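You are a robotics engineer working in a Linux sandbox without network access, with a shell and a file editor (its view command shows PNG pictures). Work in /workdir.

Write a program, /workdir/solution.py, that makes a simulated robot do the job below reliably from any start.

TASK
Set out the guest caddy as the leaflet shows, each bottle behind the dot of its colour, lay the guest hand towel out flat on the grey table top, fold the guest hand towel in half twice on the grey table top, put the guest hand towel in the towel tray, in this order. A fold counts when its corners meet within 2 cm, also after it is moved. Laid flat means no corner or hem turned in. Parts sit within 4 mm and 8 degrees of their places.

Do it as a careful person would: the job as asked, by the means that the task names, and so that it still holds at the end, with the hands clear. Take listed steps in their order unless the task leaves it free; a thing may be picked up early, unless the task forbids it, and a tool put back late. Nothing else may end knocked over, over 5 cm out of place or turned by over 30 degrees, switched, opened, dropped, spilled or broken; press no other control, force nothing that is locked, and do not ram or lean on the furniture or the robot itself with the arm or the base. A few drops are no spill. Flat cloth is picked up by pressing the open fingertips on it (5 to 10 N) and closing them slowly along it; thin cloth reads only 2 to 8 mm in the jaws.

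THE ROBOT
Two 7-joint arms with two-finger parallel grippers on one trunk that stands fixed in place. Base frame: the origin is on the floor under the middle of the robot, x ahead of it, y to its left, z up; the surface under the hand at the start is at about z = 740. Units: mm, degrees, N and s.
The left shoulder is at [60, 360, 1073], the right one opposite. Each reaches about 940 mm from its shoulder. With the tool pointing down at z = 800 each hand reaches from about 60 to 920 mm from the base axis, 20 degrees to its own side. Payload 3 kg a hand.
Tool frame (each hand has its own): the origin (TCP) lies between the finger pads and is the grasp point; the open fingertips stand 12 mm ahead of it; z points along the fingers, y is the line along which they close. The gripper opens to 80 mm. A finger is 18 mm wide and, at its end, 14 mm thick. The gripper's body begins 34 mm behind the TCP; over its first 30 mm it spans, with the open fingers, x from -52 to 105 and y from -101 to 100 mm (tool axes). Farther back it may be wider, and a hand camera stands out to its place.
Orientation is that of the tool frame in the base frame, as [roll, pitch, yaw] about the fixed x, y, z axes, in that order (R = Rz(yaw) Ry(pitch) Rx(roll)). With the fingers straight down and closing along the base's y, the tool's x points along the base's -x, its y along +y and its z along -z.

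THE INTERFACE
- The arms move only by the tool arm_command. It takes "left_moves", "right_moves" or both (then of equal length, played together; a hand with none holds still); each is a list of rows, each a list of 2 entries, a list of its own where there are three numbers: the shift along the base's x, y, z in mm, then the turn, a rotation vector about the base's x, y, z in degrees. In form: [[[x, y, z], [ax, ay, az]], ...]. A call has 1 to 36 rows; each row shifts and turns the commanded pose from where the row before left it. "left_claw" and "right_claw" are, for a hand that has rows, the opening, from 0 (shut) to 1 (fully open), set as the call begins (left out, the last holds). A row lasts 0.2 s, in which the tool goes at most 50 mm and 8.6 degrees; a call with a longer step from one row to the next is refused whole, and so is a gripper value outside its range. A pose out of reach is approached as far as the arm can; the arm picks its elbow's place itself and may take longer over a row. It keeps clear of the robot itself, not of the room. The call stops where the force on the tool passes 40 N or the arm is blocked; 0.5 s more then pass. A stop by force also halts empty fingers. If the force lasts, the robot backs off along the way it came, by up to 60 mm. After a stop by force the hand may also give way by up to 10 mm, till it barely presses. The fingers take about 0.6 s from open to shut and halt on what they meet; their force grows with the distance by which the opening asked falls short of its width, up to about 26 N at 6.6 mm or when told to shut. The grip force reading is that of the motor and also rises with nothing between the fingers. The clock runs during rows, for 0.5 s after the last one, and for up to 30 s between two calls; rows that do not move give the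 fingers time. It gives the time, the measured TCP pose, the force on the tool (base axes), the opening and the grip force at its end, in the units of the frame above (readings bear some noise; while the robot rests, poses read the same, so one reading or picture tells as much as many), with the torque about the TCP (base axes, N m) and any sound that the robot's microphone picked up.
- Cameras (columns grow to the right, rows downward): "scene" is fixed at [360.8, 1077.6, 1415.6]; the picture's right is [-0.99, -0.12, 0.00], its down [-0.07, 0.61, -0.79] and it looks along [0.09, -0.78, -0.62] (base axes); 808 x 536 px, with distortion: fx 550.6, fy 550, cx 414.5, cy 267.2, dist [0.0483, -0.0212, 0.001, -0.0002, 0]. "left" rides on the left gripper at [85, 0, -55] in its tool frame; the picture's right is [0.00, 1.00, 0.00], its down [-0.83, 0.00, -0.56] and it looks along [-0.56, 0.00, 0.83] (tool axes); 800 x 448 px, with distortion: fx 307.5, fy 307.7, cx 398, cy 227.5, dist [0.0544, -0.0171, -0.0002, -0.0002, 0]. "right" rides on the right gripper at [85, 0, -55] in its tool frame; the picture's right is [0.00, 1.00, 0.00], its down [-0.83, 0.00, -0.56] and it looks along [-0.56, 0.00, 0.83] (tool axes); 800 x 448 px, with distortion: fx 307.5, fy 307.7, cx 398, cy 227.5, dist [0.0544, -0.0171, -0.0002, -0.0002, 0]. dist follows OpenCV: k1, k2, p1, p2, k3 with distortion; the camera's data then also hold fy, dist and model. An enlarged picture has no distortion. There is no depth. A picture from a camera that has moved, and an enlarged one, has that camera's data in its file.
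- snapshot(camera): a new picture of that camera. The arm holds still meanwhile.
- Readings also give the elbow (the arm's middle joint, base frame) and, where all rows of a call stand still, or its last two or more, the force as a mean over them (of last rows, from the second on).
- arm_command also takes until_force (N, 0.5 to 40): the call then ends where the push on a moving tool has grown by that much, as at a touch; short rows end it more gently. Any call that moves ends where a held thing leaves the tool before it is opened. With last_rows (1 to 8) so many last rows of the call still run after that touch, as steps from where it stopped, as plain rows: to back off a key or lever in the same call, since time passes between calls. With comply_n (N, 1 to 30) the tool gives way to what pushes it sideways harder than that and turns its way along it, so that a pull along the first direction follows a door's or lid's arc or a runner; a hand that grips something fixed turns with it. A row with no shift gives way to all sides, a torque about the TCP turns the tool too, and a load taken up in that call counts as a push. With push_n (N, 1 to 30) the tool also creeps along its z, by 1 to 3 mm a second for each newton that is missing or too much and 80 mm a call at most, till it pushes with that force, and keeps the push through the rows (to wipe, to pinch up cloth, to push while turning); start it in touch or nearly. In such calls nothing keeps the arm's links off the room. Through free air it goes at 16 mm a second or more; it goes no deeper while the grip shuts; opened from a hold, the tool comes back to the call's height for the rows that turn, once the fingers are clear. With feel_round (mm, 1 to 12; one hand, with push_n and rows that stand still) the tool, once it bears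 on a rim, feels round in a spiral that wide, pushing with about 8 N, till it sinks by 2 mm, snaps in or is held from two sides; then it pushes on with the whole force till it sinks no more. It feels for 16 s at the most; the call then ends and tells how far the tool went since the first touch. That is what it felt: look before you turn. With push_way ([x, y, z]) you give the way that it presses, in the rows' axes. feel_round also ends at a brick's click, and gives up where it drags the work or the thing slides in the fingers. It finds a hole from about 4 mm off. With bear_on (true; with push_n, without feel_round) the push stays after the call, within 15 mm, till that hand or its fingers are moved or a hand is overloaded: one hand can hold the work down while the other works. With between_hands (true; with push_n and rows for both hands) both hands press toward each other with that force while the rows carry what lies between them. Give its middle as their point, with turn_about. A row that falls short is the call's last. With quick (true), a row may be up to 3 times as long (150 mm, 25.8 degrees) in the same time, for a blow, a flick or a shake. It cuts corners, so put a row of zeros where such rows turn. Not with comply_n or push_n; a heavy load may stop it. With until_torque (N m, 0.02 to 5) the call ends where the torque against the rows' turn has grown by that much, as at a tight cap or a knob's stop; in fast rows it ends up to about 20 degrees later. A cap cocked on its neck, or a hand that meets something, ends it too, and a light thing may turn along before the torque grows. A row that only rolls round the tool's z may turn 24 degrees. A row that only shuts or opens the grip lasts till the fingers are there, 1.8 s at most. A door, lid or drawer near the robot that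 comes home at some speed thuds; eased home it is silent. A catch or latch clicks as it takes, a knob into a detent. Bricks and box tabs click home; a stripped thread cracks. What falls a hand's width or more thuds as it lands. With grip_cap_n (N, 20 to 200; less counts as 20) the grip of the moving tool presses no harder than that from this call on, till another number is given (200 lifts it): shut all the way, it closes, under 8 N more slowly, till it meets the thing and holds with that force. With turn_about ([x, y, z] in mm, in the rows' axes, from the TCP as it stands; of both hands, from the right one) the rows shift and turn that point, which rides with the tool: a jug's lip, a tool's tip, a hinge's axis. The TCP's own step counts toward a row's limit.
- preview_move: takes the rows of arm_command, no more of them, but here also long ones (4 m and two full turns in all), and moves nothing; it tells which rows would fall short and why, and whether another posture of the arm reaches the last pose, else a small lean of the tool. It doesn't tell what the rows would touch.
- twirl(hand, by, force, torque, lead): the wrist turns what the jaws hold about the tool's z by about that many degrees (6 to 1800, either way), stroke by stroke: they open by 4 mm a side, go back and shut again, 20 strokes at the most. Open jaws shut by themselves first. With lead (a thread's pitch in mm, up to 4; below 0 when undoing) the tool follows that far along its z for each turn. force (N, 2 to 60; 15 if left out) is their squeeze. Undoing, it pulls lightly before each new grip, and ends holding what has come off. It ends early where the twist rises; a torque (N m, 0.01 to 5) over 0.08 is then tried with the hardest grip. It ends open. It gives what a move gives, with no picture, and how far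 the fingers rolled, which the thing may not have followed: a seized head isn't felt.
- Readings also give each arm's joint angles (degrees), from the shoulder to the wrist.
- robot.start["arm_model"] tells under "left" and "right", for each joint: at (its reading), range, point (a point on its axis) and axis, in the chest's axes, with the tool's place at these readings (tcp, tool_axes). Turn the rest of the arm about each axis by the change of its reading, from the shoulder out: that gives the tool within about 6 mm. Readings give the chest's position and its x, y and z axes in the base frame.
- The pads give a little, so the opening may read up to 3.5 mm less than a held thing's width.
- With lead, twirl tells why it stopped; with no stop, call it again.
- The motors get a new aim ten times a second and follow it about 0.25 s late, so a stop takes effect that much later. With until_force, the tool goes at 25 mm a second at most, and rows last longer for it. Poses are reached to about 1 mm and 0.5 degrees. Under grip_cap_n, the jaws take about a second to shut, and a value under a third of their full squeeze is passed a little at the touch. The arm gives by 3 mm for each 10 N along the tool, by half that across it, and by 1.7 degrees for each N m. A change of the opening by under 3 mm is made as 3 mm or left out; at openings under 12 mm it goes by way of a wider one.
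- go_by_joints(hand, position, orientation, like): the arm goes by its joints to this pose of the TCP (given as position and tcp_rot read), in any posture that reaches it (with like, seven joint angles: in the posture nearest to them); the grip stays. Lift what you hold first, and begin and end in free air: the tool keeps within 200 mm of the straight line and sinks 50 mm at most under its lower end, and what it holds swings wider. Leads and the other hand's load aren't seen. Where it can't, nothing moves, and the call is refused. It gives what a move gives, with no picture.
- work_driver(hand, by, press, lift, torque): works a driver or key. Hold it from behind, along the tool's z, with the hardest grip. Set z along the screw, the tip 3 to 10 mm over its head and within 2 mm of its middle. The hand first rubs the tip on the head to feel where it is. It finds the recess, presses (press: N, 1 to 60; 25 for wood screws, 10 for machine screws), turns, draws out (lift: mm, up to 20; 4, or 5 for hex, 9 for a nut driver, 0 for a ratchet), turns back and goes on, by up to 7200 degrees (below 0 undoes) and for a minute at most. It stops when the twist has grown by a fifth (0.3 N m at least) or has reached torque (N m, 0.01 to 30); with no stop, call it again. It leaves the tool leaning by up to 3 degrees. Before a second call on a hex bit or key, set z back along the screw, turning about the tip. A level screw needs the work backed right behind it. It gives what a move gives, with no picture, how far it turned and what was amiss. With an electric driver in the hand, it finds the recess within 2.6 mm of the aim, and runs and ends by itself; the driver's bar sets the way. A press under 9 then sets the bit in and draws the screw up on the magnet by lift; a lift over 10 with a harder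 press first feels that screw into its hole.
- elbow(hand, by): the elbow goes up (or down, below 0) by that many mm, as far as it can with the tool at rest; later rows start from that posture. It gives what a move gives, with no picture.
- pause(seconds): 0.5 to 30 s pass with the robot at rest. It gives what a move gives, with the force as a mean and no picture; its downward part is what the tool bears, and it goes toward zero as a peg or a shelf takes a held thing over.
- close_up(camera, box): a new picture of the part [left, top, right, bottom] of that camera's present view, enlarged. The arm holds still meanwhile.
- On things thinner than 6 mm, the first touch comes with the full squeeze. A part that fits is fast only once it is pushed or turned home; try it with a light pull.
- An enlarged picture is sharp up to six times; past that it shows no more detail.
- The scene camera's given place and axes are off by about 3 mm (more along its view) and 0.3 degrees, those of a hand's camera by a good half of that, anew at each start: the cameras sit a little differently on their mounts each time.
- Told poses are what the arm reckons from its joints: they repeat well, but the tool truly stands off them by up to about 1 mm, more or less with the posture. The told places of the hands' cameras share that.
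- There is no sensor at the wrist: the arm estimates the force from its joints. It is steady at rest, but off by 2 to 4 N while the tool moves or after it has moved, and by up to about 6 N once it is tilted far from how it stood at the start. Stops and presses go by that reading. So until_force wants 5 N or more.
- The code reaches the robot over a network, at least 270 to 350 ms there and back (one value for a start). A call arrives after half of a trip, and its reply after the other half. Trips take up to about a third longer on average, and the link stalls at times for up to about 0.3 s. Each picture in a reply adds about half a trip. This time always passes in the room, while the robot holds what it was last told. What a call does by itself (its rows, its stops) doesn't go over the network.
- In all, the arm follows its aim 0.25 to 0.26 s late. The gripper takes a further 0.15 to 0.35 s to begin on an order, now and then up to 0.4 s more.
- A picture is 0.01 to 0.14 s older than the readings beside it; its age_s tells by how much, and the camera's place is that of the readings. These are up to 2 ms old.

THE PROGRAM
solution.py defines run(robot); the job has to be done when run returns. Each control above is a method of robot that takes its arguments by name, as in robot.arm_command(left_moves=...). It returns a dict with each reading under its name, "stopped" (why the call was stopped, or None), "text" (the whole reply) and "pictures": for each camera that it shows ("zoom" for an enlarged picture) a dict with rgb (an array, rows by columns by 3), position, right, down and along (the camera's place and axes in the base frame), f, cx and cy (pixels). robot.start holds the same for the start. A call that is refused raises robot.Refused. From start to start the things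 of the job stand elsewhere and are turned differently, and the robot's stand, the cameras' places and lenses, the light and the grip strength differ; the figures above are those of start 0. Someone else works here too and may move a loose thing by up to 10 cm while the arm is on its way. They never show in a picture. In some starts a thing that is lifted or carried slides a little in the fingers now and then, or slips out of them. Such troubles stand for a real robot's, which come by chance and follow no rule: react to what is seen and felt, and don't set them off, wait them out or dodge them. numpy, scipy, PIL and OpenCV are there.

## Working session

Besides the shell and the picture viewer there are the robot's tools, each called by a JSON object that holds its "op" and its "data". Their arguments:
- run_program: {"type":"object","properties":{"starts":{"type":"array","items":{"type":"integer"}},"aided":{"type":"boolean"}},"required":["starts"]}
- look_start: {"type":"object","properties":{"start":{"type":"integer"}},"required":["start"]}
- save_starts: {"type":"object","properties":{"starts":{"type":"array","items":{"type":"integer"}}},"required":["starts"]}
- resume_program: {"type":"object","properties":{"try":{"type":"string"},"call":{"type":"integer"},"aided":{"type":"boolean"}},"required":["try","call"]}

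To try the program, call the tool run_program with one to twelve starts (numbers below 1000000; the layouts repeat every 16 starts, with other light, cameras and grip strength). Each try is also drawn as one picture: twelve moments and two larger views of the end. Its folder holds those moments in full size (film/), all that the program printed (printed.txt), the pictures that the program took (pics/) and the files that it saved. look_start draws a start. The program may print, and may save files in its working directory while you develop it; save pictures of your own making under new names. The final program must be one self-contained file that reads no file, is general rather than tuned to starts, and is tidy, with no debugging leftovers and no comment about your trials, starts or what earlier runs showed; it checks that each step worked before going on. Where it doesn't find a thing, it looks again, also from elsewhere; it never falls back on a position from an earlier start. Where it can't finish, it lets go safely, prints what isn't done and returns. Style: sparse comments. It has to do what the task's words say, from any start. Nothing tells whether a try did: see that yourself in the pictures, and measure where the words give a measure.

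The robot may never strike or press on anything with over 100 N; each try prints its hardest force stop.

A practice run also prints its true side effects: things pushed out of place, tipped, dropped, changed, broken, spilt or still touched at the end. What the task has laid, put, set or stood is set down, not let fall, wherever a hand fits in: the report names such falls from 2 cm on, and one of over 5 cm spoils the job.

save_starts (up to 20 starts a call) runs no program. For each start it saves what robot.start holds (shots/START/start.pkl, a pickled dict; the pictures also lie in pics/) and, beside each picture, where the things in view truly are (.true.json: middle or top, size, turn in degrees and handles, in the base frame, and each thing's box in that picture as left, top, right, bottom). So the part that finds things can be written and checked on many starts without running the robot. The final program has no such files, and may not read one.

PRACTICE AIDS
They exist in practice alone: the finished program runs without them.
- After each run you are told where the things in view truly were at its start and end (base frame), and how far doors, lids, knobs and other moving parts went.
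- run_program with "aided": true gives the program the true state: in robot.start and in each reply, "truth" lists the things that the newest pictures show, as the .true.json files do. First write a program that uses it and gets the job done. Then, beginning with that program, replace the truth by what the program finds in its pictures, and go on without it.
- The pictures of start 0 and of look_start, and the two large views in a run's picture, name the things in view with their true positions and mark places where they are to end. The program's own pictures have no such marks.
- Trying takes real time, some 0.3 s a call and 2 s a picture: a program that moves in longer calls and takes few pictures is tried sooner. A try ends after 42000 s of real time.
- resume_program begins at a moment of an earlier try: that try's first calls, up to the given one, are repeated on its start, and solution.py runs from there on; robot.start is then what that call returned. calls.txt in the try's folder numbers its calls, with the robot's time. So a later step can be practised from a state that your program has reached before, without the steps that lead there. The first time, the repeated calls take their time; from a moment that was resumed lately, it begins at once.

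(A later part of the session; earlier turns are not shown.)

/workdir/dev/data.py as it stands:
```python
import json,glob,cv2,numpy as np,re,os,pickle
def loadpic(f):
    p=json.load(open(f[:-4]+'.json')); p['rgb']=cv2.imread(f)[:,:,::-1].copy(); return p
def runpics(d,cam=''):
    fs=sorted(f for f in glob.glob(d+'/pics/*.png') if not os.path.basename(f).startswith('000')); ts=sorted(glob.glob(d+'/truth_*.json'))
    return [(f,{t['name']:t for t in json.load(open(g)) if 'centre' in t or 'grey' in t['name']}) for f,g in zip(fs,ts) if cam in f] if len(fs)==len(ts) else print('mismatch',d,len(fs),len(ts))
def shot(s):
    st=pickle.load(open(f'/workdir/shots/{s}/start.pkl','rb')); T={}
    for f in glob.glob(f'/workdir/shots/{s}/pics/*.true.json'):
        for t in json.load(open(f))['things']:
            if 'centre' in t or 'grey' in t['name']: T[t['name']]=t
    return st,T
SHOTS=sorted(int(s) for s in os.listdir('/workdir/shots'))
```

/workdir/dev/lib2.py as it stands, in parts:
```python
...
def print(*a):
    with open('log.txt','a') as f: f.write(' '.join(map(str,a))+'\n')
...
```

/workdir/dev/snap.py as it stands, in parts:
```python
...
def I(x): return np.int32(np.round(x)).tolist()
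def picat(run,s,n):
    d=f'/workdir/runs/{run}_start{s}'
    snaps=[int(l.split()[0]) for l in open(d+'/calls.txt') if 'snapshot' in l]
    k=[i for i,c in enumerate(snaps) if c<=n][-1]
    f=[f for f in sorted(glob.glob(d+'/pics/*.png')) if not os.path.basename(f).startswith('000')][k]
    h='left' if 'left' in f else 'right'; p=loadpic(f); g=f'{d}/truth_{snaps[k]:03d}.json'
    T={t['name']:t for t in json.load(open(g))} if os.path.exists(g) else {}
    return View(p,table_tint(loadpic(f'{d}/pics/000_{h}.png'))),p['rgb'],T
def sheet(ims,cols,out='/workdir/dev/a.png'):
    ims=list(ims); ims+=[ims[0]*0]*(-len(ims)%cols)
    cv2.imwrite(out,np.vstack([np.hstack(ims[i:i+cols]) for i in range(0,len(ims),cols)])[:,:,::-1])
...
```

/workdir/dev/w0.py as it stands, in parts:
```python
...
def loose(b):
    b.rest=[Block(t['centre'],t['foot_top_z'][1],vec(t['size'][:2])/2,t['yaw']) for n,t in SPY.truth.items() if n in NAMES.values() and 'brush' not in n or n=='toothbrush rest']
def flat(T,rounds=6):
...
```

```bash
cd /workdir; cat src/c_things.py src/d_bench.py src/h_main.py
```

```text
# ---------------------------------------------------------------- the things

# In the caddy's frame, x leads away from the robot and z starts at the table.
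CADDY_FLOOR, CADDY_PLATE = 8.0, 34.4
DOTS = [vec(8.7, y, CADDY_PLATE) for y in (10, 54, 98)]
BOTTLE_COLOURS = ("green", "yellow", "pink")
BOTTLE_HOLE_X = 36.5
BEAKER_HOLE, BRUSH_HOLE, DISH_SEAT = vec(30.4, -46), vec(36.6, -102), vec(-36.2, 66.1)


def level(x, y, z, step):
    return lattice(x, y, (z, z), step=step)


def rectangle(x, y, z):
    return sides(*[(x[i], y[k], z) for i, k in ((0, 0), (0, 1), (1, 1), (1, 0), (0, 0))])


CADDY = Shape(
    lines=rectangle((-3.2, 66.7), (-124.7, 124.7), CADDY_PLATE)
    + sides((-30, -124.7, 8), (-67, -124.7, 8), (-67, 20, 8)) + sides((-67, 124.7, 8), (-30, 124.7, 8))
    + rectangle((-66.3, -62), (30.5, 101.7), 14) + rectangle((-55.7, -16.7), (18.7, 23.2), 14)
    + rectangle((-55.7, -16.7), (109, 113.4), 14)
    + [ring(15.9, CADDY_PLATE, middle=(BOTTLE_HOLE_X, dot[1])) for dot in DOTS]
    + [ring(5.4, CADDY_PLATE, middle=dot[:2]) for dot in DOTS]
    + [ring(26.9, CADDY_PLATE, middle=BEAKER_HOLE), ring(7, CADDY_PLATE, middle=BRUSH_HOLE)],
    probes=[("wood", np.vstack([level((2, 62), (-120, 120), 34, 30), level((-62, -40), (-120, 120), 8, 30)]),
             np.vstack([level((-76, -76), (-120, 120), 0, 30), level((74, 74), (-120, 120), 34, 30),
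                        level((-60, 60), (-136, -136), 20, 20), level((-60, 60), (136, 136), 20, 20)]))])

# The leaflet's frame lies at the middle of its front edge; its face leans back.
LEAFLET_LEAN = 0.545
LEAFLET_MARGIN = np.array([(z * LEAFLET_LEAN, y, z) for z, y in lattice((4, 12), (-205, 205), step=10)])
LEAFLET_ROUND = np.vstack([level((-10, -10), (-205, 205), 0, 10), level((0, 6), (216, 250), 0, 6),
                           level((0, 6), (-250, -216), 0, 6)])
LEAFLET = Shape(lines=sides((60, -210, 110), (0, -210, 1), (0, 210, 1), (60, 210, 110)),
                probes=[("white", LEAFLET_MARGIN, LEAFLET_ROUND), ("table", LEAFLET_ROUND, LEAFLET_MARGIN)])

TABLE_EDGE = Shape(lines=sides((0, -220, 0), (0, 220, 0)),
                   probes=[("table", level((8, 30), (-220, 220), 0, 22), level((-30, -8), (-220, 220), 0, 22))])

TRAY = Shape(bodies=[np.vstack([ring(14, z, (131, 96)) for z in (0, 35)])],
             probes=[("wood", np.vstack([level((-120, 120), (-84, 84), 10, 45), ring(10, 30, (128, 93), count=16)]),
                      np.array([(x, y, 17) for x, y in lattice((-168, 168), (-133, 133), step=34)
                                if abs(x) > 160 or abs(y) > 125]))])


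def spine(*heights):
    return np.array([(0, 0, z) for z in heights], float)


def flanks(radius, length):
    """Points round a lying thing."""
    return np.vstack([lattice((x, x), (0, 0), (8, length - 8), step=20) for x in (-radius - 7, radius + 7)]
                     + [spine(-12, length + 12)])


def bottle_shape(colour):
    top = np.vstack([ring(8.5, 92, count=10), ring(3, 92, count=4), ring(8, 70, count=6)])
    return Shape([np.vstack([ring(13.5, 0), ring(15.05, 2), ring(15.05, 66.5), ring(11.5, 75)]),
                  np.vstack([ring(11.5, 75), ring(11.5, 90.3), ring(10.7, 91.3)])],
                 bands=[ring(15.05, 19), ring(15.05, 64)], probes=[(colour, top, ring(27, 84, count=12))],
                 fallen=[(colour, spine(5, 9, 13, 69, 73, 77, 81, 85, 88) + (0, 5, 0),
                          np.vstack([flanks(15, 92), spine(26, 32, 40, 48, 56) + (0, 15, 0)]))])


BEAKER = Shape([np.vstack([ring(25.2, 0), ring(26.2, 83.7)])], lines=[ring(23.05, 83.7)], bands=[ring(26.2, 83.7)],
               probes=[("ridge", ring(24.6, 84, count=24), ring(17, 84, count=12))],
               fallen=[("pale", lattice((-10, 10), (24, 24), (8, 76), step=10), flanks(28, 84))])
BRUSH = Shape([np.vstack([ring(3.5, 0, count=12), ring(5.75, 3, count=12), ring(5.75, 104, count=12),
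                          ring(3.3, 137, count=12)]),
               box((-5.3, 5.3), (-0.6, 1.1), (137, 166.5)), box((-4.4, 4.4), (2, 13.7), (143, 166))],
              lines=sides((-4.4, 13.7, 143), (4.4, 13.7, 143), (4.4, 13.7, 166), (-4.4, 13.7, 166), (-4.4, 13.7, 143)),
              probes=[("purple", lattice((0, 0), (0, 0), (4, 130), step=8),
                       np.array([(x, 0, z) for z in range(10, 170, 25) for x in (-14, 14)] + [(0, 0, -10), (0, 12, 154)]))])
DISH = Shape([np.vstack([ring(9.5, 13, (16, 32.8)), ring(9.5, 0, (14.6, 32.6))])], lines=[ring(4, 14.4, (17.2, 34.3))],
             probes=[("teal", level((-20, 20), (-36, 36), 12, 12), ring(6, 8, (30, 47), count=8))])
SOAP = Shape([np.vstack([ring(0.3 + 6.5 * math.cos(a), 11 + side * (4.5 + 6.5 * math.sin(a)), (11.3, 26.2))
                         for a in (0, 0.5, 1, 1.57) for side in (1, -1)])],
             probes=[("cream", level((-12, 12), (-27, 27), 22, 9),
                      np.array([(x, y, 12) for x, y in lattice((-30, 30), (-45, 45), step=15)
                                if abs(x) > 29 or abs(y) > 44]))])


def lying(yaw):
    """A thing's z axis along the table toward yaw, with its y axis up."""
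    return turn(z=yaw + 90) @ turn(x=90)


def from_above(tips, pitch):
    """A grip with the lowest edge of the fingertips at this point of the thing."""
    rotation = turn(y=pitch) @ DOWNWARD
    return rigid(rotation, vec(tips) + (0, 0, 9 * abs(rotation[2, 0])) - FINGERTIP * rotation[:, 2])


def along_brush(where, tilt, side, low, roll=0):
    """A grip from the side of the bristles, or so far round; a low one leaves room for the table under the brush."""
    rotation = turn(x=tilt - 90) @ turn(z=side) @ DOWNWARD
    reach = FINGERTIP * abs(rotation[1, 2]) + 9 * abs(rotation[1, 0])
    across = 6 * np.sign(roll) * (where > 140)
    return upright((0, 0), 0, roll) @ rigid(rotation, (across, reach - 4.7 if low else 1, where))


def end_on(height, pitch, yaw=0, back=0.0):
    rotation = turn(z=yaw) @ turn(y=pitch) @ DOWNWARD
    return rigid(rotation, vec(0, 0, height) - back * rotation[:, 2])


class Part:
    """A loose part. Grips are (cost, the tool's frame in the part's); turns about z leave it looking the same.
    Rests are the (height, rotations) in which it may be found. It goes to its seat, over a rim that much higher."""

    def __init__(self, name, shape, size, width, spread, grips, turns, rests, seat=None, rim=26.4):
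        self.name, self.shape, self.width, self.spread, self.seat, self.rim = name, shape, width, spread, seat, rim
        self.half, self.radius, self.height = vec(size[:2]), size[2], size[3]
        self.grips, self.turns, self.rests, self.round = grips, turns, rests, len(turns) > 2
        self.frame, self.home, self.strayed = None, False, False

    def middle(self):
        return carry(self.frame, (0, 0, self.height / 2))

    def bodies(self, frame=None):
        return [carry(self.frame if frame is None else frame, body) for body in self.shape.bodies]

    def outline(self):
        return np.vstack([*self.shape.bodies, lattice((0, 0), (0, 0), (0, self.height))])

    def block(self, frame):
        if stands(frame):
            return Block(frame[:3, 3], frame[2, 3] + self.height, self.half, heading(frame[:, 0]), self.radius)
        middle = carry(frame, (0, 0, self.height / 2))
        return Block(middle, middle[2] + self.radius, (self.height / 2 - self.radius, 0), heading(frame[:, 2]), self.radius)

    def freedoms(self, frame, span):
        if stands(frame):
            return on_table(span, 0 if self.round else 9)
        return on_table(span, 5) + [pivot(frame[:3, 2], 20)] * (not self.round)

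    def leeway(self, frame):
        """The freedoms of a part that may rest on other things."""
        level = np.eye(3)[:2] if stands(frame) else [vec(left_of(unit(frame[:2, 2])), 0)]
        return self.freedoms(frame, 3) + [slide((0, 0, 1), 8)] + [pivot(axis, 12) for axis in level]


def round_part(name, shape, radius, height, grip_height, seat=None):
    grips = [(0.4 * abs(pitch), end_on(grip_height + abs(pitch) / 5, pitch)) for pitch in range(-48, 49, 12)]
    grips += [(30 + rise, end_on(grip_height - 6 + rise, pitch, back=3)) for pitch in (-76, -67, 67, 76) for rise in (0, 20)]
    rests = [(TABLE, [np.eye(3)]), (TABLE + radius, [lying(a) for a in range(0, 360, 10)])]
    return Part(name, shape, (0, 0, radius, height), 2 * radius, 2 * radius + 22, grips, range(0, 360, 15), rests, seat)


def make_parts():
    """In the leaflet's order."""
    flat = [(TABLE, [turn(z=a) for a in range(0, 180, 12)])]
    pitches = (0, -10, 10, -20, 20, -30, 30)
    by_head = [(0.5 * abs(tilt - 15) + 8 * low, along_brush(151, tilt, 90, low, roll))
               for tilt in (0, 5, 10, 15, 20, 25) for low in (False, True) for roll in (0, -90, 90)]
    by_handle = [(60 + abs(tilt) / 2, along_brush(62, tilt, side, True, roll))
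                 for tilt in (0, -15, 15, -30, 30) for side in (90, -90) for roll in (0, -90, 90)]
    by_top = [(0.4 * abs(pitch), end_on(156, pitch, side)) for pitch in (0, -15, 15, -30, 30) for side in (90, -90)]
    brush_rests = [(z, [lying(a) for a in range(0, 360, 5)]) for z in (757, TABLE + 5.7)]
    return [round_part(colour + " bottle", bottle_shape(colour), 15, 92, 64) for colour in BOTTLE_COLOURS] + [
        round_part("beaker", BEAKER, 26, 85, 70, vec(BEAKER_HOLE, CADDY_FLOOR)),
        Part("toothbrush", BRUSH, (0, 0, 6, 168), 10.5, 30, by_head + by_handle + by_top, [0], brush_rests,
             vec(BRUSH_HOLE, CADDY_FLOOR)),
        Part("soap dish", DISH, (19, 36, 6, 16), 3.6, 20, [(0.8 * abs(p), from_above((0, 40.1, 8), p)) for p in pitches],
             [0, 180], flat, vec(DISH_SEAT, CADDY_FLOOR), 6),
        Part("soap", SOAP, (14, 29, 4, 22), 66, 80, [(0.8 * abs(p), from_above((0, 0, 10), p)) for p in pitches],
             [0, 180], flat, vec(DISH_SEAT, CADDY_FLOOR + 7), 9)]


# ---------------------------------------------------------------- the table

PARKED = {hand: vec(330, 680 * SIDE[hand], 1080, 10 * SIDE[hand], 0, 0) for hand in HANDS}
UPRIGHT_ARM = [-50, -10, 0, 135, 0, 55, -40]


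def yaws(limit, step):
    return [turn(z=angle) for angle in range(-limit, limit + 1, step)]


class Bench:
    """What is known of the table and of the things on it."""

    def __init__(self, robot):
        self.arms = Arms(robot)
        self.eyes = Eyes(self.arms)
        self.parts = make_parts()
        self.caddy = self.leaflet = self.tray = self.edge = None
        self.rest = []
        self.cloth = np.zeros((0, 2))

    def headroom(self):
        """The height at which an empty hand passes over all parts."""
        return max([TABLE + 92] + [part.block(part.frame).top for part in self.parts if part.frame is not None]) + 60

    def park(self, hand):
        pose = self.arms.pose(hand)
        if norm((pose - PARKED[hand])[:3]) > 30:
            aside = eased({hand: moved(pose, (0, 150 * SIDE[hand]))})[hand]
            if norm((pose - self.arms.pose(OTHER[hand]))[:2]) < 240 and not crowding(aside, 80, self.blocks()):
                self.arms.move(hand, aside)
            if self.arms.travel(hand, PARKED[hand], 980, gap=80) and abs(self.arms.now[hand + "_joint angles"][2]) > 18:
                self.arms.by_joints(hand, PARKED[hand], like=UPRIGHT_ARM)

    def clear_hands(self):
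        """Sets down whatever is still held, and takes both hands away."""
        arms = self.arms
        for hand in HANDS:
            if 1.2 < arms.gap(hand) < 75 and arms.now[hand + "_grip_force"] > 8:
                pose = arms.pose(hand)
                arms.move(hand, moved(pose, z=TABLE + 22 - pose[2]), step=10, until_force=7)
                arms.hold([hand], 3, gap=arms.gap(hand) + 20)
        for hand in HANDS:
            self.park(hand)

    def look_at(self, xy, distance=450, hand=None):
        hand = hand or HANDS[int(xy[1] < 60)]
        poses = [looking(vec(xy, TABLE), distance, yaw, slant)
                 for slant in (4, 16, 30, -8, -20) for yaw in (0, azimuth(hand, xy))]
        self.park(OTHER[hand])
        self.arms.travel(hand, min(poses, key=lambda pose: strain(hand, pose)), 980, gap=80)
        return self.eyes.look(hand)

    def bodies(self, but=None):
        return [body for part in self.parts if part is not but and part.frame is not None for body in part.bodies()]

    def spot_caddy(self, view, hidden=()):
        view, best = view.without(self.bodies() + list(hidden)), (0, 0, None)
        if self.caddy is not None:
            frame, score = fit(CADDY, self.caddy, [view], on_table(7, 2.5))
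            best = score, 1, frame
        if best[0] < 0.5:
            spots = lattice((250, 850), (-900, 300), step=8)
            found = search(CADDY, [view], spots, TABLE, yaws(40, 5), on_table(10, 4), least=0.15)
            best = max([best] + found, key=lambda f: f[0])
        if best[0] < 0.42:
            return False
        for part in self.parts:
            if part.home:
                part.frame = best[2] @ np.linalg.inv(self.caddy) @ part.frame
        self.caddy = best[2]
        return True

    def spot_leaflet(self, views):
        spots = self.caddy[:2, 3] + lattice((80, 260), (-240, 240), step=7)
        found = search(LEAFLET, views, spots, TABLE, yaws(16, 2), on_table(10, 2), least=0.15)
        if found and found[0][0] > 0.3:
            self.leaflet = found[0][2]

    def spot_edge(self, view):
        y = view.eye[1]
        found = search(TABLE_EDGE, [view], lattice((120, self.caddy[0, 3] - 70), (y, y), step=4), TABLE, [np.eye(3)],
                       [slide((1, 0, 0), 6), pivot((0, 0, 1), 2)], least=0.55, tries=2)
        for score, colour, frame in found[:1]:
            floor = carry(frame, level((-25, -25), (-200, 200), 0, 100))
            if score > 0.4 and colour > 0.55 and view.eye[0] > frame[0, 3] - 70 and view.covers(floor):
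                self.edge = frame[0, 3]
        return self.edge is not None

    def spot_tray(self, views):
        if self.tray is not None:
            frame, score = fit(TRAY, self.tray, views, on_table(7, 3))
            if score > 0.36 and sum(TRAY.matches(view, frame) for view in views) > 0.35:
                self.tray = frame
                return True
        spots = lattice((250, 850), (-150, 900), step=14)
        for score, _, frame in search(TRAY, views, spots, TABLE, yaws(90, 10), on_table(14, 6), 0.5, tries=5)[:1]:
            if score > 0.25 and (self.tray is None or max(TRAY.edges(view, frame)[3] for view in views) > 0.9):
                self.tray = frame
                return True
        return False

    def find_tray(self):
        places = [] if self.tray is None else [self.tray[:2, 3]] * 2
        for place in places[:1] + [vec(560, y) for y in (400, 650, 150)] + places[1:]:
            if self.spot_tray([self.look_at(place, 480)]) and norm(self.tray[:2, 3] - place) < 200:
                return
        raise GiveUp("the towel tray isn't found")

    def spot_cloth(self, view):
        mask = cv2.morphologyEx(np.uint8(view.mask("purple")) & view.open, cv2.MORPH_OPEN, np.ones((15, 15)))
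        points = view.onto(np.argwhere(mask[::4, ::4])[:, ::-1] * 4, TABLE + 12) if mask.any() else np.zeros((0, 2))
        self.cloth = np.unique((points / 20).round(), axis=0) * 20

    def get_bearings(self):
        views = itertools.chain(self.eyes.first.values(), (self.look_at(vec(520, y)) for y in (-300, -600, 0, 300)))
        if not any(self.spot_caddy(view) for view in views):
            raise GiveUp("the caddy isn't found")
        views = (self.look_at(self.caddy[:2, 3] - (back, -150)) for back in (220, 320, 420))
        if not any(self.spot_edge(view) for view in itertools.chain(self.eyes.first.values(), views)):
            raise GiveUp("the table's edge isn't found")
        views = [*self.eyes.first.values(), self.look_at(self.caddy[:2, 3] - (100, 0))]
        self.spot_caddy(views[-1])
        self.spot_leaflet(views)
        self.spot_tray([self.eyes.first["left"], self.eyes.look("left")])
        return views[-1]

    def fixtures(self, hollow):
        """Blocks for the things that are to stay where they are; of a hollow tray, for its walls."""
        yaw = heading(self.caddy[:, 0])
        blocks = [Block(carry(self.caddy, (x, y, 0)), TABLE + top, half, yaw) for x, y, top, half in (
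            (0, 0, CADDY_FLOOR, (67, 125)), (32, 0, CADDY_PLATE, (35, 125)), (*DISH_SEAT, 14, (30, 47)))]
        front = self.caddy @ upright((95, 0), 0) if self.leaflet is None else self.leaflet
        blocks += [Block(carry(front, (97 + 12 * k, 0, 0)), TABLE + min(265, 24 * (k + 1) / LEAFLET_LEAN),
                         (97 - 12 * k, 340 if self.leaflet is None else 210), heading(front[:, 0])) for k in range(6)]
        if self.tray is not None:
            pieces = ([(141 * side, 0, (0, 106), 3) for side in (1, -1)] + [(0, 106 * side, (141, 0), 3) for side in (1, -1)]
                      if hollow else [(0, 0, (131, 96), 14)])
            blocks += [Block(carry(self.tray, (x, y, 0)), TABLE + 35, half, heading(self.tray[:, 0]), radius)
                       for x, y, half, radius in pieces]
        return blocks + self.rest

    def blocks(self, but=None, hollow=False):
        return self.fixtures(hollow) + [p.block(p.frame) for p in self.parts if p is not but and p.frame is not None]




# ---------------------------------------------------------------- the job

def do_job(bench, undone):
    caddy = Caddy(bench)
    view = bench.get_bearings()
    caddy.read_dots(view)
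    towel = Towel(bench)
    undone["caddy"] = caddy.set_out(view)
    for _ in range(2):
        if undone["caddy"]:
            towel.draw_aside()
            undone["caddy"] = caddy.set_out()
    undone["towel"] = [] if towel.put_away() else ["its corners meeting within 2 cm"]
    if caddy.look_over():
        undone["caddy"] = caddy.set_out()


def run(robot):
    bench = Bench(robot)
    undone = {"caddy": [part.name for part in bench.parts], "towel": ["folding it and putting it in the tray"]}
    try:
        do_job(bench, undone)
    except Exception as reason:
        print("Stopped:", reason)
    bench.clear_hands()
    print("\n".join(f"Not done, {job}: {', '.join(what)}" for job, what in undone.items() if what) or "Done.")
```

```bash
cd /workdir/dev; cat > f2.py <<'E'
from snap import *
import sys
run,s=sys.argv[1],int(sys.argv[2]); name=sys.argv[4]
ims=[]
for n in map(int,sys.argv[3].split(',')):
    v,rgb,T=picat(run,s,n); im=rgb.copy(); cv2.putText(im,str(n),(5,25),0,.8,(255,0,0),2)
    t=T.get(name); print(n,t and {k:t[k] for k in t if k in('centre','yaw','tilt','foot_top_z','size')})
    ims.append(cv2.resize(im,(600,336)))
sheet(ims,3)
E
python f2.py 031 143 19,22,309,312,322,325,384,387,405 "green bottle"; sed -n '305,330p' ../runs/031_start143/calls.txt | tr '\n' ';'
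```

```text
19 None
22 None
309 None
312 None
322 None
325 None
384 None
387 None
405 None
305 713.7 s arm_command;306 715.9 s arm_command;307 718.0 s arm_command;308 723.2 s arm_command;309 726.4 s arm_command;310 726.8 s snapshot;311 728.0 s preview_move;312 734.4 s arm_command;313 734.7 s snapshot;314 737.3 s arm_command;315 740.1 s arm_command;316 742.7 s arm_command;317 744.1 s arm_command;318 749.2 s arm_command;319 749.5 s snapshot;320 751.5 s arm_command;321 752.8 s arm_command;322 754.0 s arm_command;323 755.3 s arm_command;324 755.6 s snapshot;325 757.6 s arm_command;326 759.8 s arm_command;327 761.2 s arm_command;328 762.2 s arm_command;329 762.6 s snapshot;330 764.5 s arm_command;
```

View /workdir/dev/a.png

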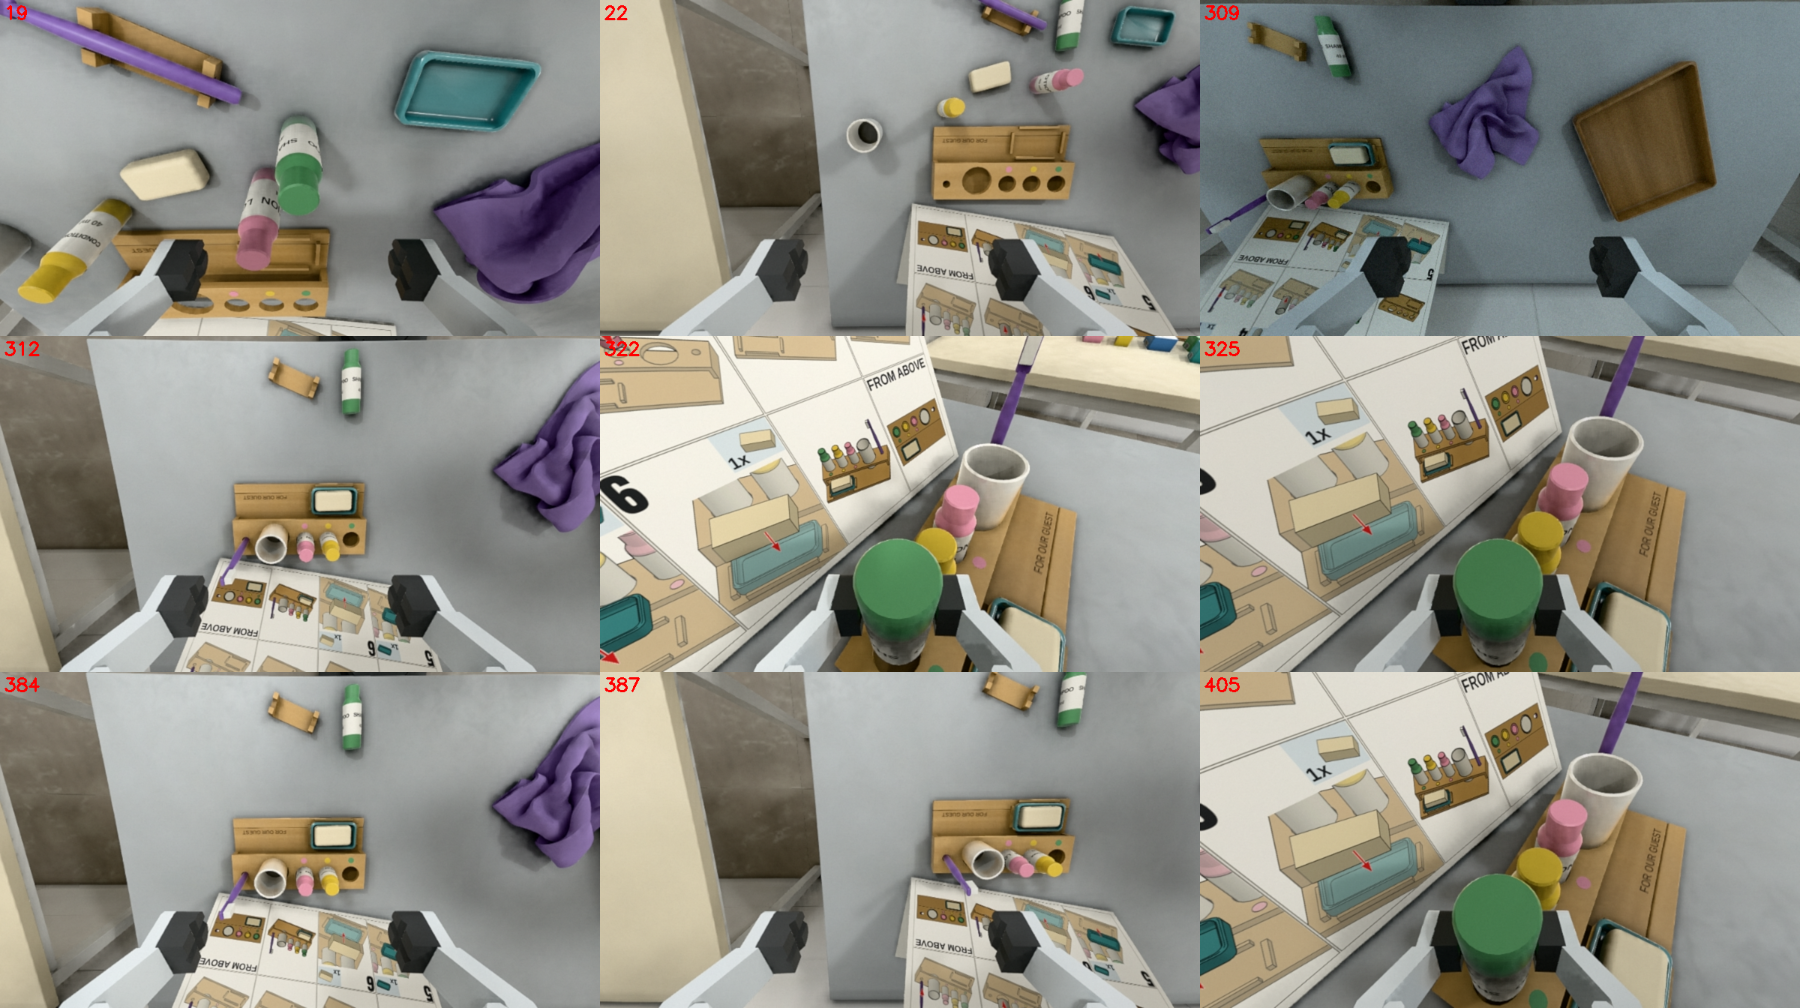

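```bash
cd /workdir/dev; grep -n "NAMES *=" *.py | cut -c1-300; grep -n -A8 "def tr(" c3.py dbg.py | head -30; cat > f3.py <<'E'
from snap import *
for n in (310,313,319,324,329,337,394,399,404,617,626,631):
    v,rgb,T=picat('031',143,n)
    t=[t for k,t in T.items() if 'shampoo' in k]
    print(n,I(v.eye),I(100*v.along) if hasattr(v,'along') else '',t and {k:x for k,x in t[0].items() if k not in('name','box')})
E
python f3.py; sed -n 1,140p ../src/a_base.py
```

```text
c3.py:1:NAMES={'green bottle':'guest shampoo bottle','yellow bottle':'guest conditioner bottle','pink bottle':'guest lotion bottle','beaker':'guest beaker','toothbrush':'guest toothbrush','soap dish':'guest soap dish','soap':'guest soap'}
fake.py:7:NAMES={'green bottle':'guest shampoo bottle','yellow bottle':'guest conditioner bottle','pink bottle':'guest lotion bottle','beaker':'guest beaker','toothbrush':'guest toothbrush','soap dish':'guest soap dish','soap':'guest soap'}
over1.py:4:NAMES={'green bottle':'guest shampoo bottle','yellow bottle':'guest conditioner bottle','pink bottle':'guest lotion bottle','beaker':'guest beaker','toothbrush':'guest toothbrush','soap dish':'guest soap dish','soap':'guest soap'}
t5.py:2:NAMES={'green bottle':'guest shampoo bottle','yellow bottle':'guest conditioner bottle','pink bottle':'guest lotion bottle','beaker':'guest beaker','toothbrush':'guest toothbrush','soap dish':'guest soap dish','soap':'guest soap'}
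c3.py:11:def tr(n):
c3.py-12-    t=SPY.truth.get(NAMES.get(n,n)); return t and f"T{t['centre'][:2]} z{t['foot_top_z'][0]} tilt{t['tilt']} yaw{t['yaw']}"+('' if NAMES.get(n,n) in SPY.seen else '?')
c3.py-13-LAST=[]
c3.py-14-_fit=fit
c3.py-15-def fit(*a,**k):
c3.py-16-    r=_fit(*a,**k); LAST.append(round(r[1],2)); return r
c3.py-17-def trace(cls,name,extra=lambda s,*a:'',args=True):
c3.py-18-    f=getattr(cls,name)
c3.py-19-    def g(s,*a,**k):
310 [509, -311, 1189]  {'centre': [404.0, -224.0, 755.0], 'size': [30.0, 30.0, 92.0], 'yaw': -87.0, 'tilt': 90, 'foot_top_z': [736.0, 774.0]}
313 [520, -216, 858]  {'centre': [404.0, -224.0, 755.0], 'size': [30.0, 30.0, 92.0], 'yaw': -87.0, 'tilt': 90, 'foot_top_z': [736.0, 774.0]}
319 [658, -182, 952]  {'centre': [677.0, -214.0, 832.0], 'size': [30.0, 30.0, 92.0], 'yaw': -135.0, 'tilt': 180, 'foot_top_z': [786.0, 878.0]}
324 [664, -191, 942]  {'centre': [677.0, -213.0, 819.0], 'size': [30.0, 30.0, 92.0], 'yaw': -136.0, 'tilt': 175, 'foot_top_z': [772.0, 867.0]}
329 [664, -192, 934]  {'centre': [677.0, -214.0, 811.0], 'size': [30.0, 30.0, 92.0], 'yaw': -136.0, 'tilt': 175, 'foot_top_z': [764.0, 859.0]}
337 [664, -192, 934]  {'centre': [677.0, -214.0, 811.0], 'size': [30.0, 30.0, 92.0], 'yaw': -136.0, 'tilt': 175, 'foot_top_z': [764.0, 859.0]}
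394 [522, -214, 858]  {'centre': [405.0, -222.0, 754.0], 'size': [30.0, 30.0, 92.0], 'yaw': -87.0, 'tilt': 90, 'foot_top_z': [736.0, 773.0]}
399 [657, -181, 952]  {'centre': [675.0, -213.0, 833.0], 'size': [30.0, 30.0, 92.0], 'yaw': -135.0, 'tilt': 179, 'foot_top_z': [787.0, 879.0]}
404 [661, -190, 941]  {'centre': [675.0, -214.0, 820.0], 'size': [30.0, 30.0, 92.0], 'yaw': -135.0, 'tilt': 175, 'foot_top_z': [773.0, 867.0]}
617 [296, -224, 860]  {'centre': [405.0, -218.0, 754.0], 'size': [30.0, 30.0, 92.0], 'yaw': -86.0, 'tilt': 90, 'foot_top_z': [736.0, 773.0]}
626 [661, -178, 952]  {'centre': [671.0, -213.0, 840.0], 'size': [30.0, 30.0, 92.0], 'yaw': 2.0, 'tilt': 0, 'foot_top_z': [794.0, 886.0]}
631 [663, -178, 944]  {'centre': [672.0, -212.0, 832.0], 'size': [30.0, 30.0, 92.0], 'yaw': 2.0, 'tilt': 0, 'foot_top_z': [786.0, 878.0]}
"""Sets out the guest caddy, then lays out, folds and puts away the guest hand towel.

A pose is [x, y, z, yaw, lean x, lean y]: the tool points down, is turned by yaw (at 0 its camera
is on the robot's side), and its fingers then lean toward (lean x, lean y) by that many degrees.
"""
import copy
import itertools
import math
from collections import namedtuple

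import cv2
import numpy as np
from scipy.spatial import cKDTree
from scipy.spatial.transform import Rotation

TABLE = 740.0
HANDS = ("left", "right")
SIDE = {"left": 1, "right": -1}
OTHER = {"left": "right", "right": "left"}
SHOULDER = {"left": np.array([60.0, 360, 1073]), "right": np.array([60.0, -360, 1073])}
CAMERA_AT = np.array([85.0, 0, -55])
FINGERTIP = 12.0
DOWNWARD = np.diag([-1.0, 1, -1])
STILL = [[0, 0, 0], [0, 0, 0]]
norm = np.linalg.norm


class GiveUp(Exception):
    """A step can't be finished."""


# ---------------------------------------------------------------- geometry

def vec(*parts):
    return np.hstack(parts).astype(float)


def unit(v):
    return v / np.maximum(norm(v, axis=-1, keepdims=True), 1e-9)


def heading(v):
    return math.degrees(math.atan2(v[1], v[0]))


def way(angle):
    angle = np.radians(angle)
    return np.stack([np.cos(angle), np.sin(angle)], -1)


def left_of(v):
    return np.stack([-v[..., 1], v[..., 0]], -1)


def wrap(angle, middle=0.0, span=360.0):
    return (angle - middle + span / 2) % span - span / 2 + middle


def turn(x=0.0, y=0.0, z=0.0):
    return cv2.Rodrigues(np.radians(vec(x, y, z)))[0]


def rigid(rotation, origin):
    frame = np.eye(4)
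    frame[:3, :3], frame[:3, 3] = rotation, origin
    return frame


def upright(xy, z=TABLE, yaw=0.0):
    return rigid(turn(z=yaw), vec(xy[:2], z))


def stands(frame):
    return frame[2, 2] > 0.7


def carry(frame, points):
    return np.asarray(points) @ frame[:3, :3].T + frame[:3, 3]


def at_height(xy, z):
    xy = np.asarray(xy, float)
    return np.concatenate([xy, np.full(xy.shape[:-1] + (1,), float(z))], -1)


def axes(pose):
    return turn(pose[5], -pose[4]) @ turn(z=pose[3]) @ DOWNWARD


def frame_of(pose):
    return rigid(axes(pose), pose[:3])


def azimuth(hand, xy):
    return heading(xy[:2] - SHOULDER[hand][:2])


def easy_yaw(hand, xy, yaw, span=360.0):
    """The equivalent yaw nearest to the middle of the last joint's range."""
    return wrap(yaw, azimuth(hand, xy) - 45 * SIDE[hand], span)


def pose_of(hand, frame):
    z = frame[:3, 2]
    lean = unit(z[:2]) * math.degrees(math.atan2(norm(z[:2]), -z[2]))
    yaw = heading((turn(lean[1], -lean[0]).T @ frame[:3, :3] @ DOWNWARD)[:, 0])
    return vec(frame[:3, 3], easy_yaw(hand, frame[:3, 3], yaw), lean)


def moved(pose, xy=(0, 0), z=0.0):
    return pose + vec(xy, z, 0, 0, 0)


def tips_at(xy, z, yaw=0.0, lean=(0, 0)):
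    pose = vec(xy, z, yaw, lean)
    pose[:3] -= FINGERTIP * axes(pose)[:, 2]
    return pose


def stretch(hand, pose):
    """Distance from the shoulder to the wrist."""
    z = axes(pose)[:, 2]
    d = SHOULDER[hand] - (pose[:3] - 207 * z)
    along = d @ z
    return math.hypot(along, math.sqrt(max(d @ d - along ** 2, 0)) - 88)


def strain(hand, pose):
    """0 for an easy pose, more toward the arm's limits, infinite beyond them."""
    length = stretch(hand, pose)
    twist = abs(pose[3] - azimuth(hand, pose) + 45 * SIDE[hand])
    if not 222 < length < 686 or twist > 155:
        return math.inf
    return 0.5 * max(0, 270 - length, length - 640) + 0.3 * max(0, twist - 110) + 2 * max(0, twist - 147)


# ---------------------------------------------------------------- obstacles

class Block:
    """An upright prism on the table: a rectangle, grown by a radius."""
```

```bash
cd /workdir/dev; python f2.py 031 143 100,103,115,118,132,151,170,190,194 "guest toothbrush"; cp a.png b.png;  python f2.py 031 136 143,152,157,162,214,232,237,243,283 "guest soap dish"
```

```text
100 {'centre': [386.0, -341.0, 761.0], 'size': [18.0, 12.0, 168.0], 'yaw': -22.0, 'tilt': 90, 'foot_top_z': [750.0, 771.0]}
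103 {'centre': [386.0, -341.0, 761.0], 'size': [18.0, 12.0, 168.0], 'yaw': -22.0, 'tilt': 90, 'foot_top_z': [750.0, 771.0]}
115 {'centre': [474.0, -572.0, 749.0], 'size': [18.0, 12.0, 168.0], 'yaw': -30.0, 'tilt': 90, 'foot_top_z': [738.0, 759.0]}
118 {'centre': [474.0, -572.0, 749.0], 'size': [18.0, 12.0, 168.0], 'yaw': -30.0, 'tilt': 90, 'foot_top_z': [738.0, 759.0]}
132 {'centre': [474.0, -573.0, 749.0], 'size': [18.0, 12.0, 168.0], 'yaw': -30.0, 'tilt': 90, 'foot_top_z': [738.0, 759.0]}
151 {'centre': [474.0, -573.0, 749.0], 'size': [18.0, 12.0, 168.0], 'yaw': -30.0, 'tilt': 90, 'foot_top_z': [738.0, 759.0]}
170 {'centre': [473.0, -572.0, 749.0], 'size': [18.0, 12.0, 168.0], 'yaw': -30.0, 'tilt': 90, 'foot_top_z': [738.0, 759.0]}
190 {'centre': [474.0, -572.0, 749.0], 'size': [18.0, 12.0, 168.0], 'yaw': -30.0, 'tilt': 90, 'foot_top_z': [738.0, 759.0]}
194 {'centre': [474.0, -572.0, 749.0], 'size': [18.0, 12.0, 168.0], 'yaw': -30.0, 'tilt': 90, 'foot_top_z': [738.0, 759.0]}
143 {'centre': [501.0, -131.0, 748.0], 'size': [84.0, 50.0, 16.0], 'yaw': 102.0, 'tilt': 0, 'foot_top_z': [740.0, 756.0]}
152 {'centre': [501.0, -131.0, 748.0], 'size': [84.0, 50.0, 16.0], 'yaw': 102.0, 'tilt': 0, 'foot_top_z': [740.0, 756.0]}
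157 {'centre': [604.0, -244.0, 776.0], 'size': [84.0, 50.0, 16.0], 'yaw': 90.0, 'tilt': 1, 'foot_top_z': [767.0, 784.0]}
162 {'centre': [603.0, -245.0, 768.0], 'size': [84.0, 50.0, 16.0], 'yaw': 90.0, 'tilt': 7, 'foot_top_z': [756.0, 779.0]}
214 {'centre': [500.0, -131.0, 748.0], 'size': [84.0, 50.0, 16.0], 'yaw': 102.0, 'tilt': 0, 'foot_top_z': [740.0, 756.0]}
232 {'centre': [603.0, -245.0, 785.0], 'size': [84.0, 50.0, 16.0], 'yaw': 90.0, 'tilt': 1, 'foot_top_z': [776.0, 793.0]}
237 {'centre': [604.0, -244.0, 776.0], 'size': [84.0, 50.0, 16.0], 'yaw': 90.0, 'tilt': 1, 'foot_top_z': [767.0, 785.0]}
243 {'centre': [604.0, -245.0, 756.0], 'size': [84.0, 50.0, 16.0], 'yaw': 90.0, 'tilt': 0, 'foot_top_z': [748.0, 764.0]}
283 {'centre': [602.0, -246.0, 759.0], 'size': [84.0, 50.0, 16.0], 'yaw': 91.0, 'tilt': 7, 'foot_top_z': [748.0, 770.0]}
```

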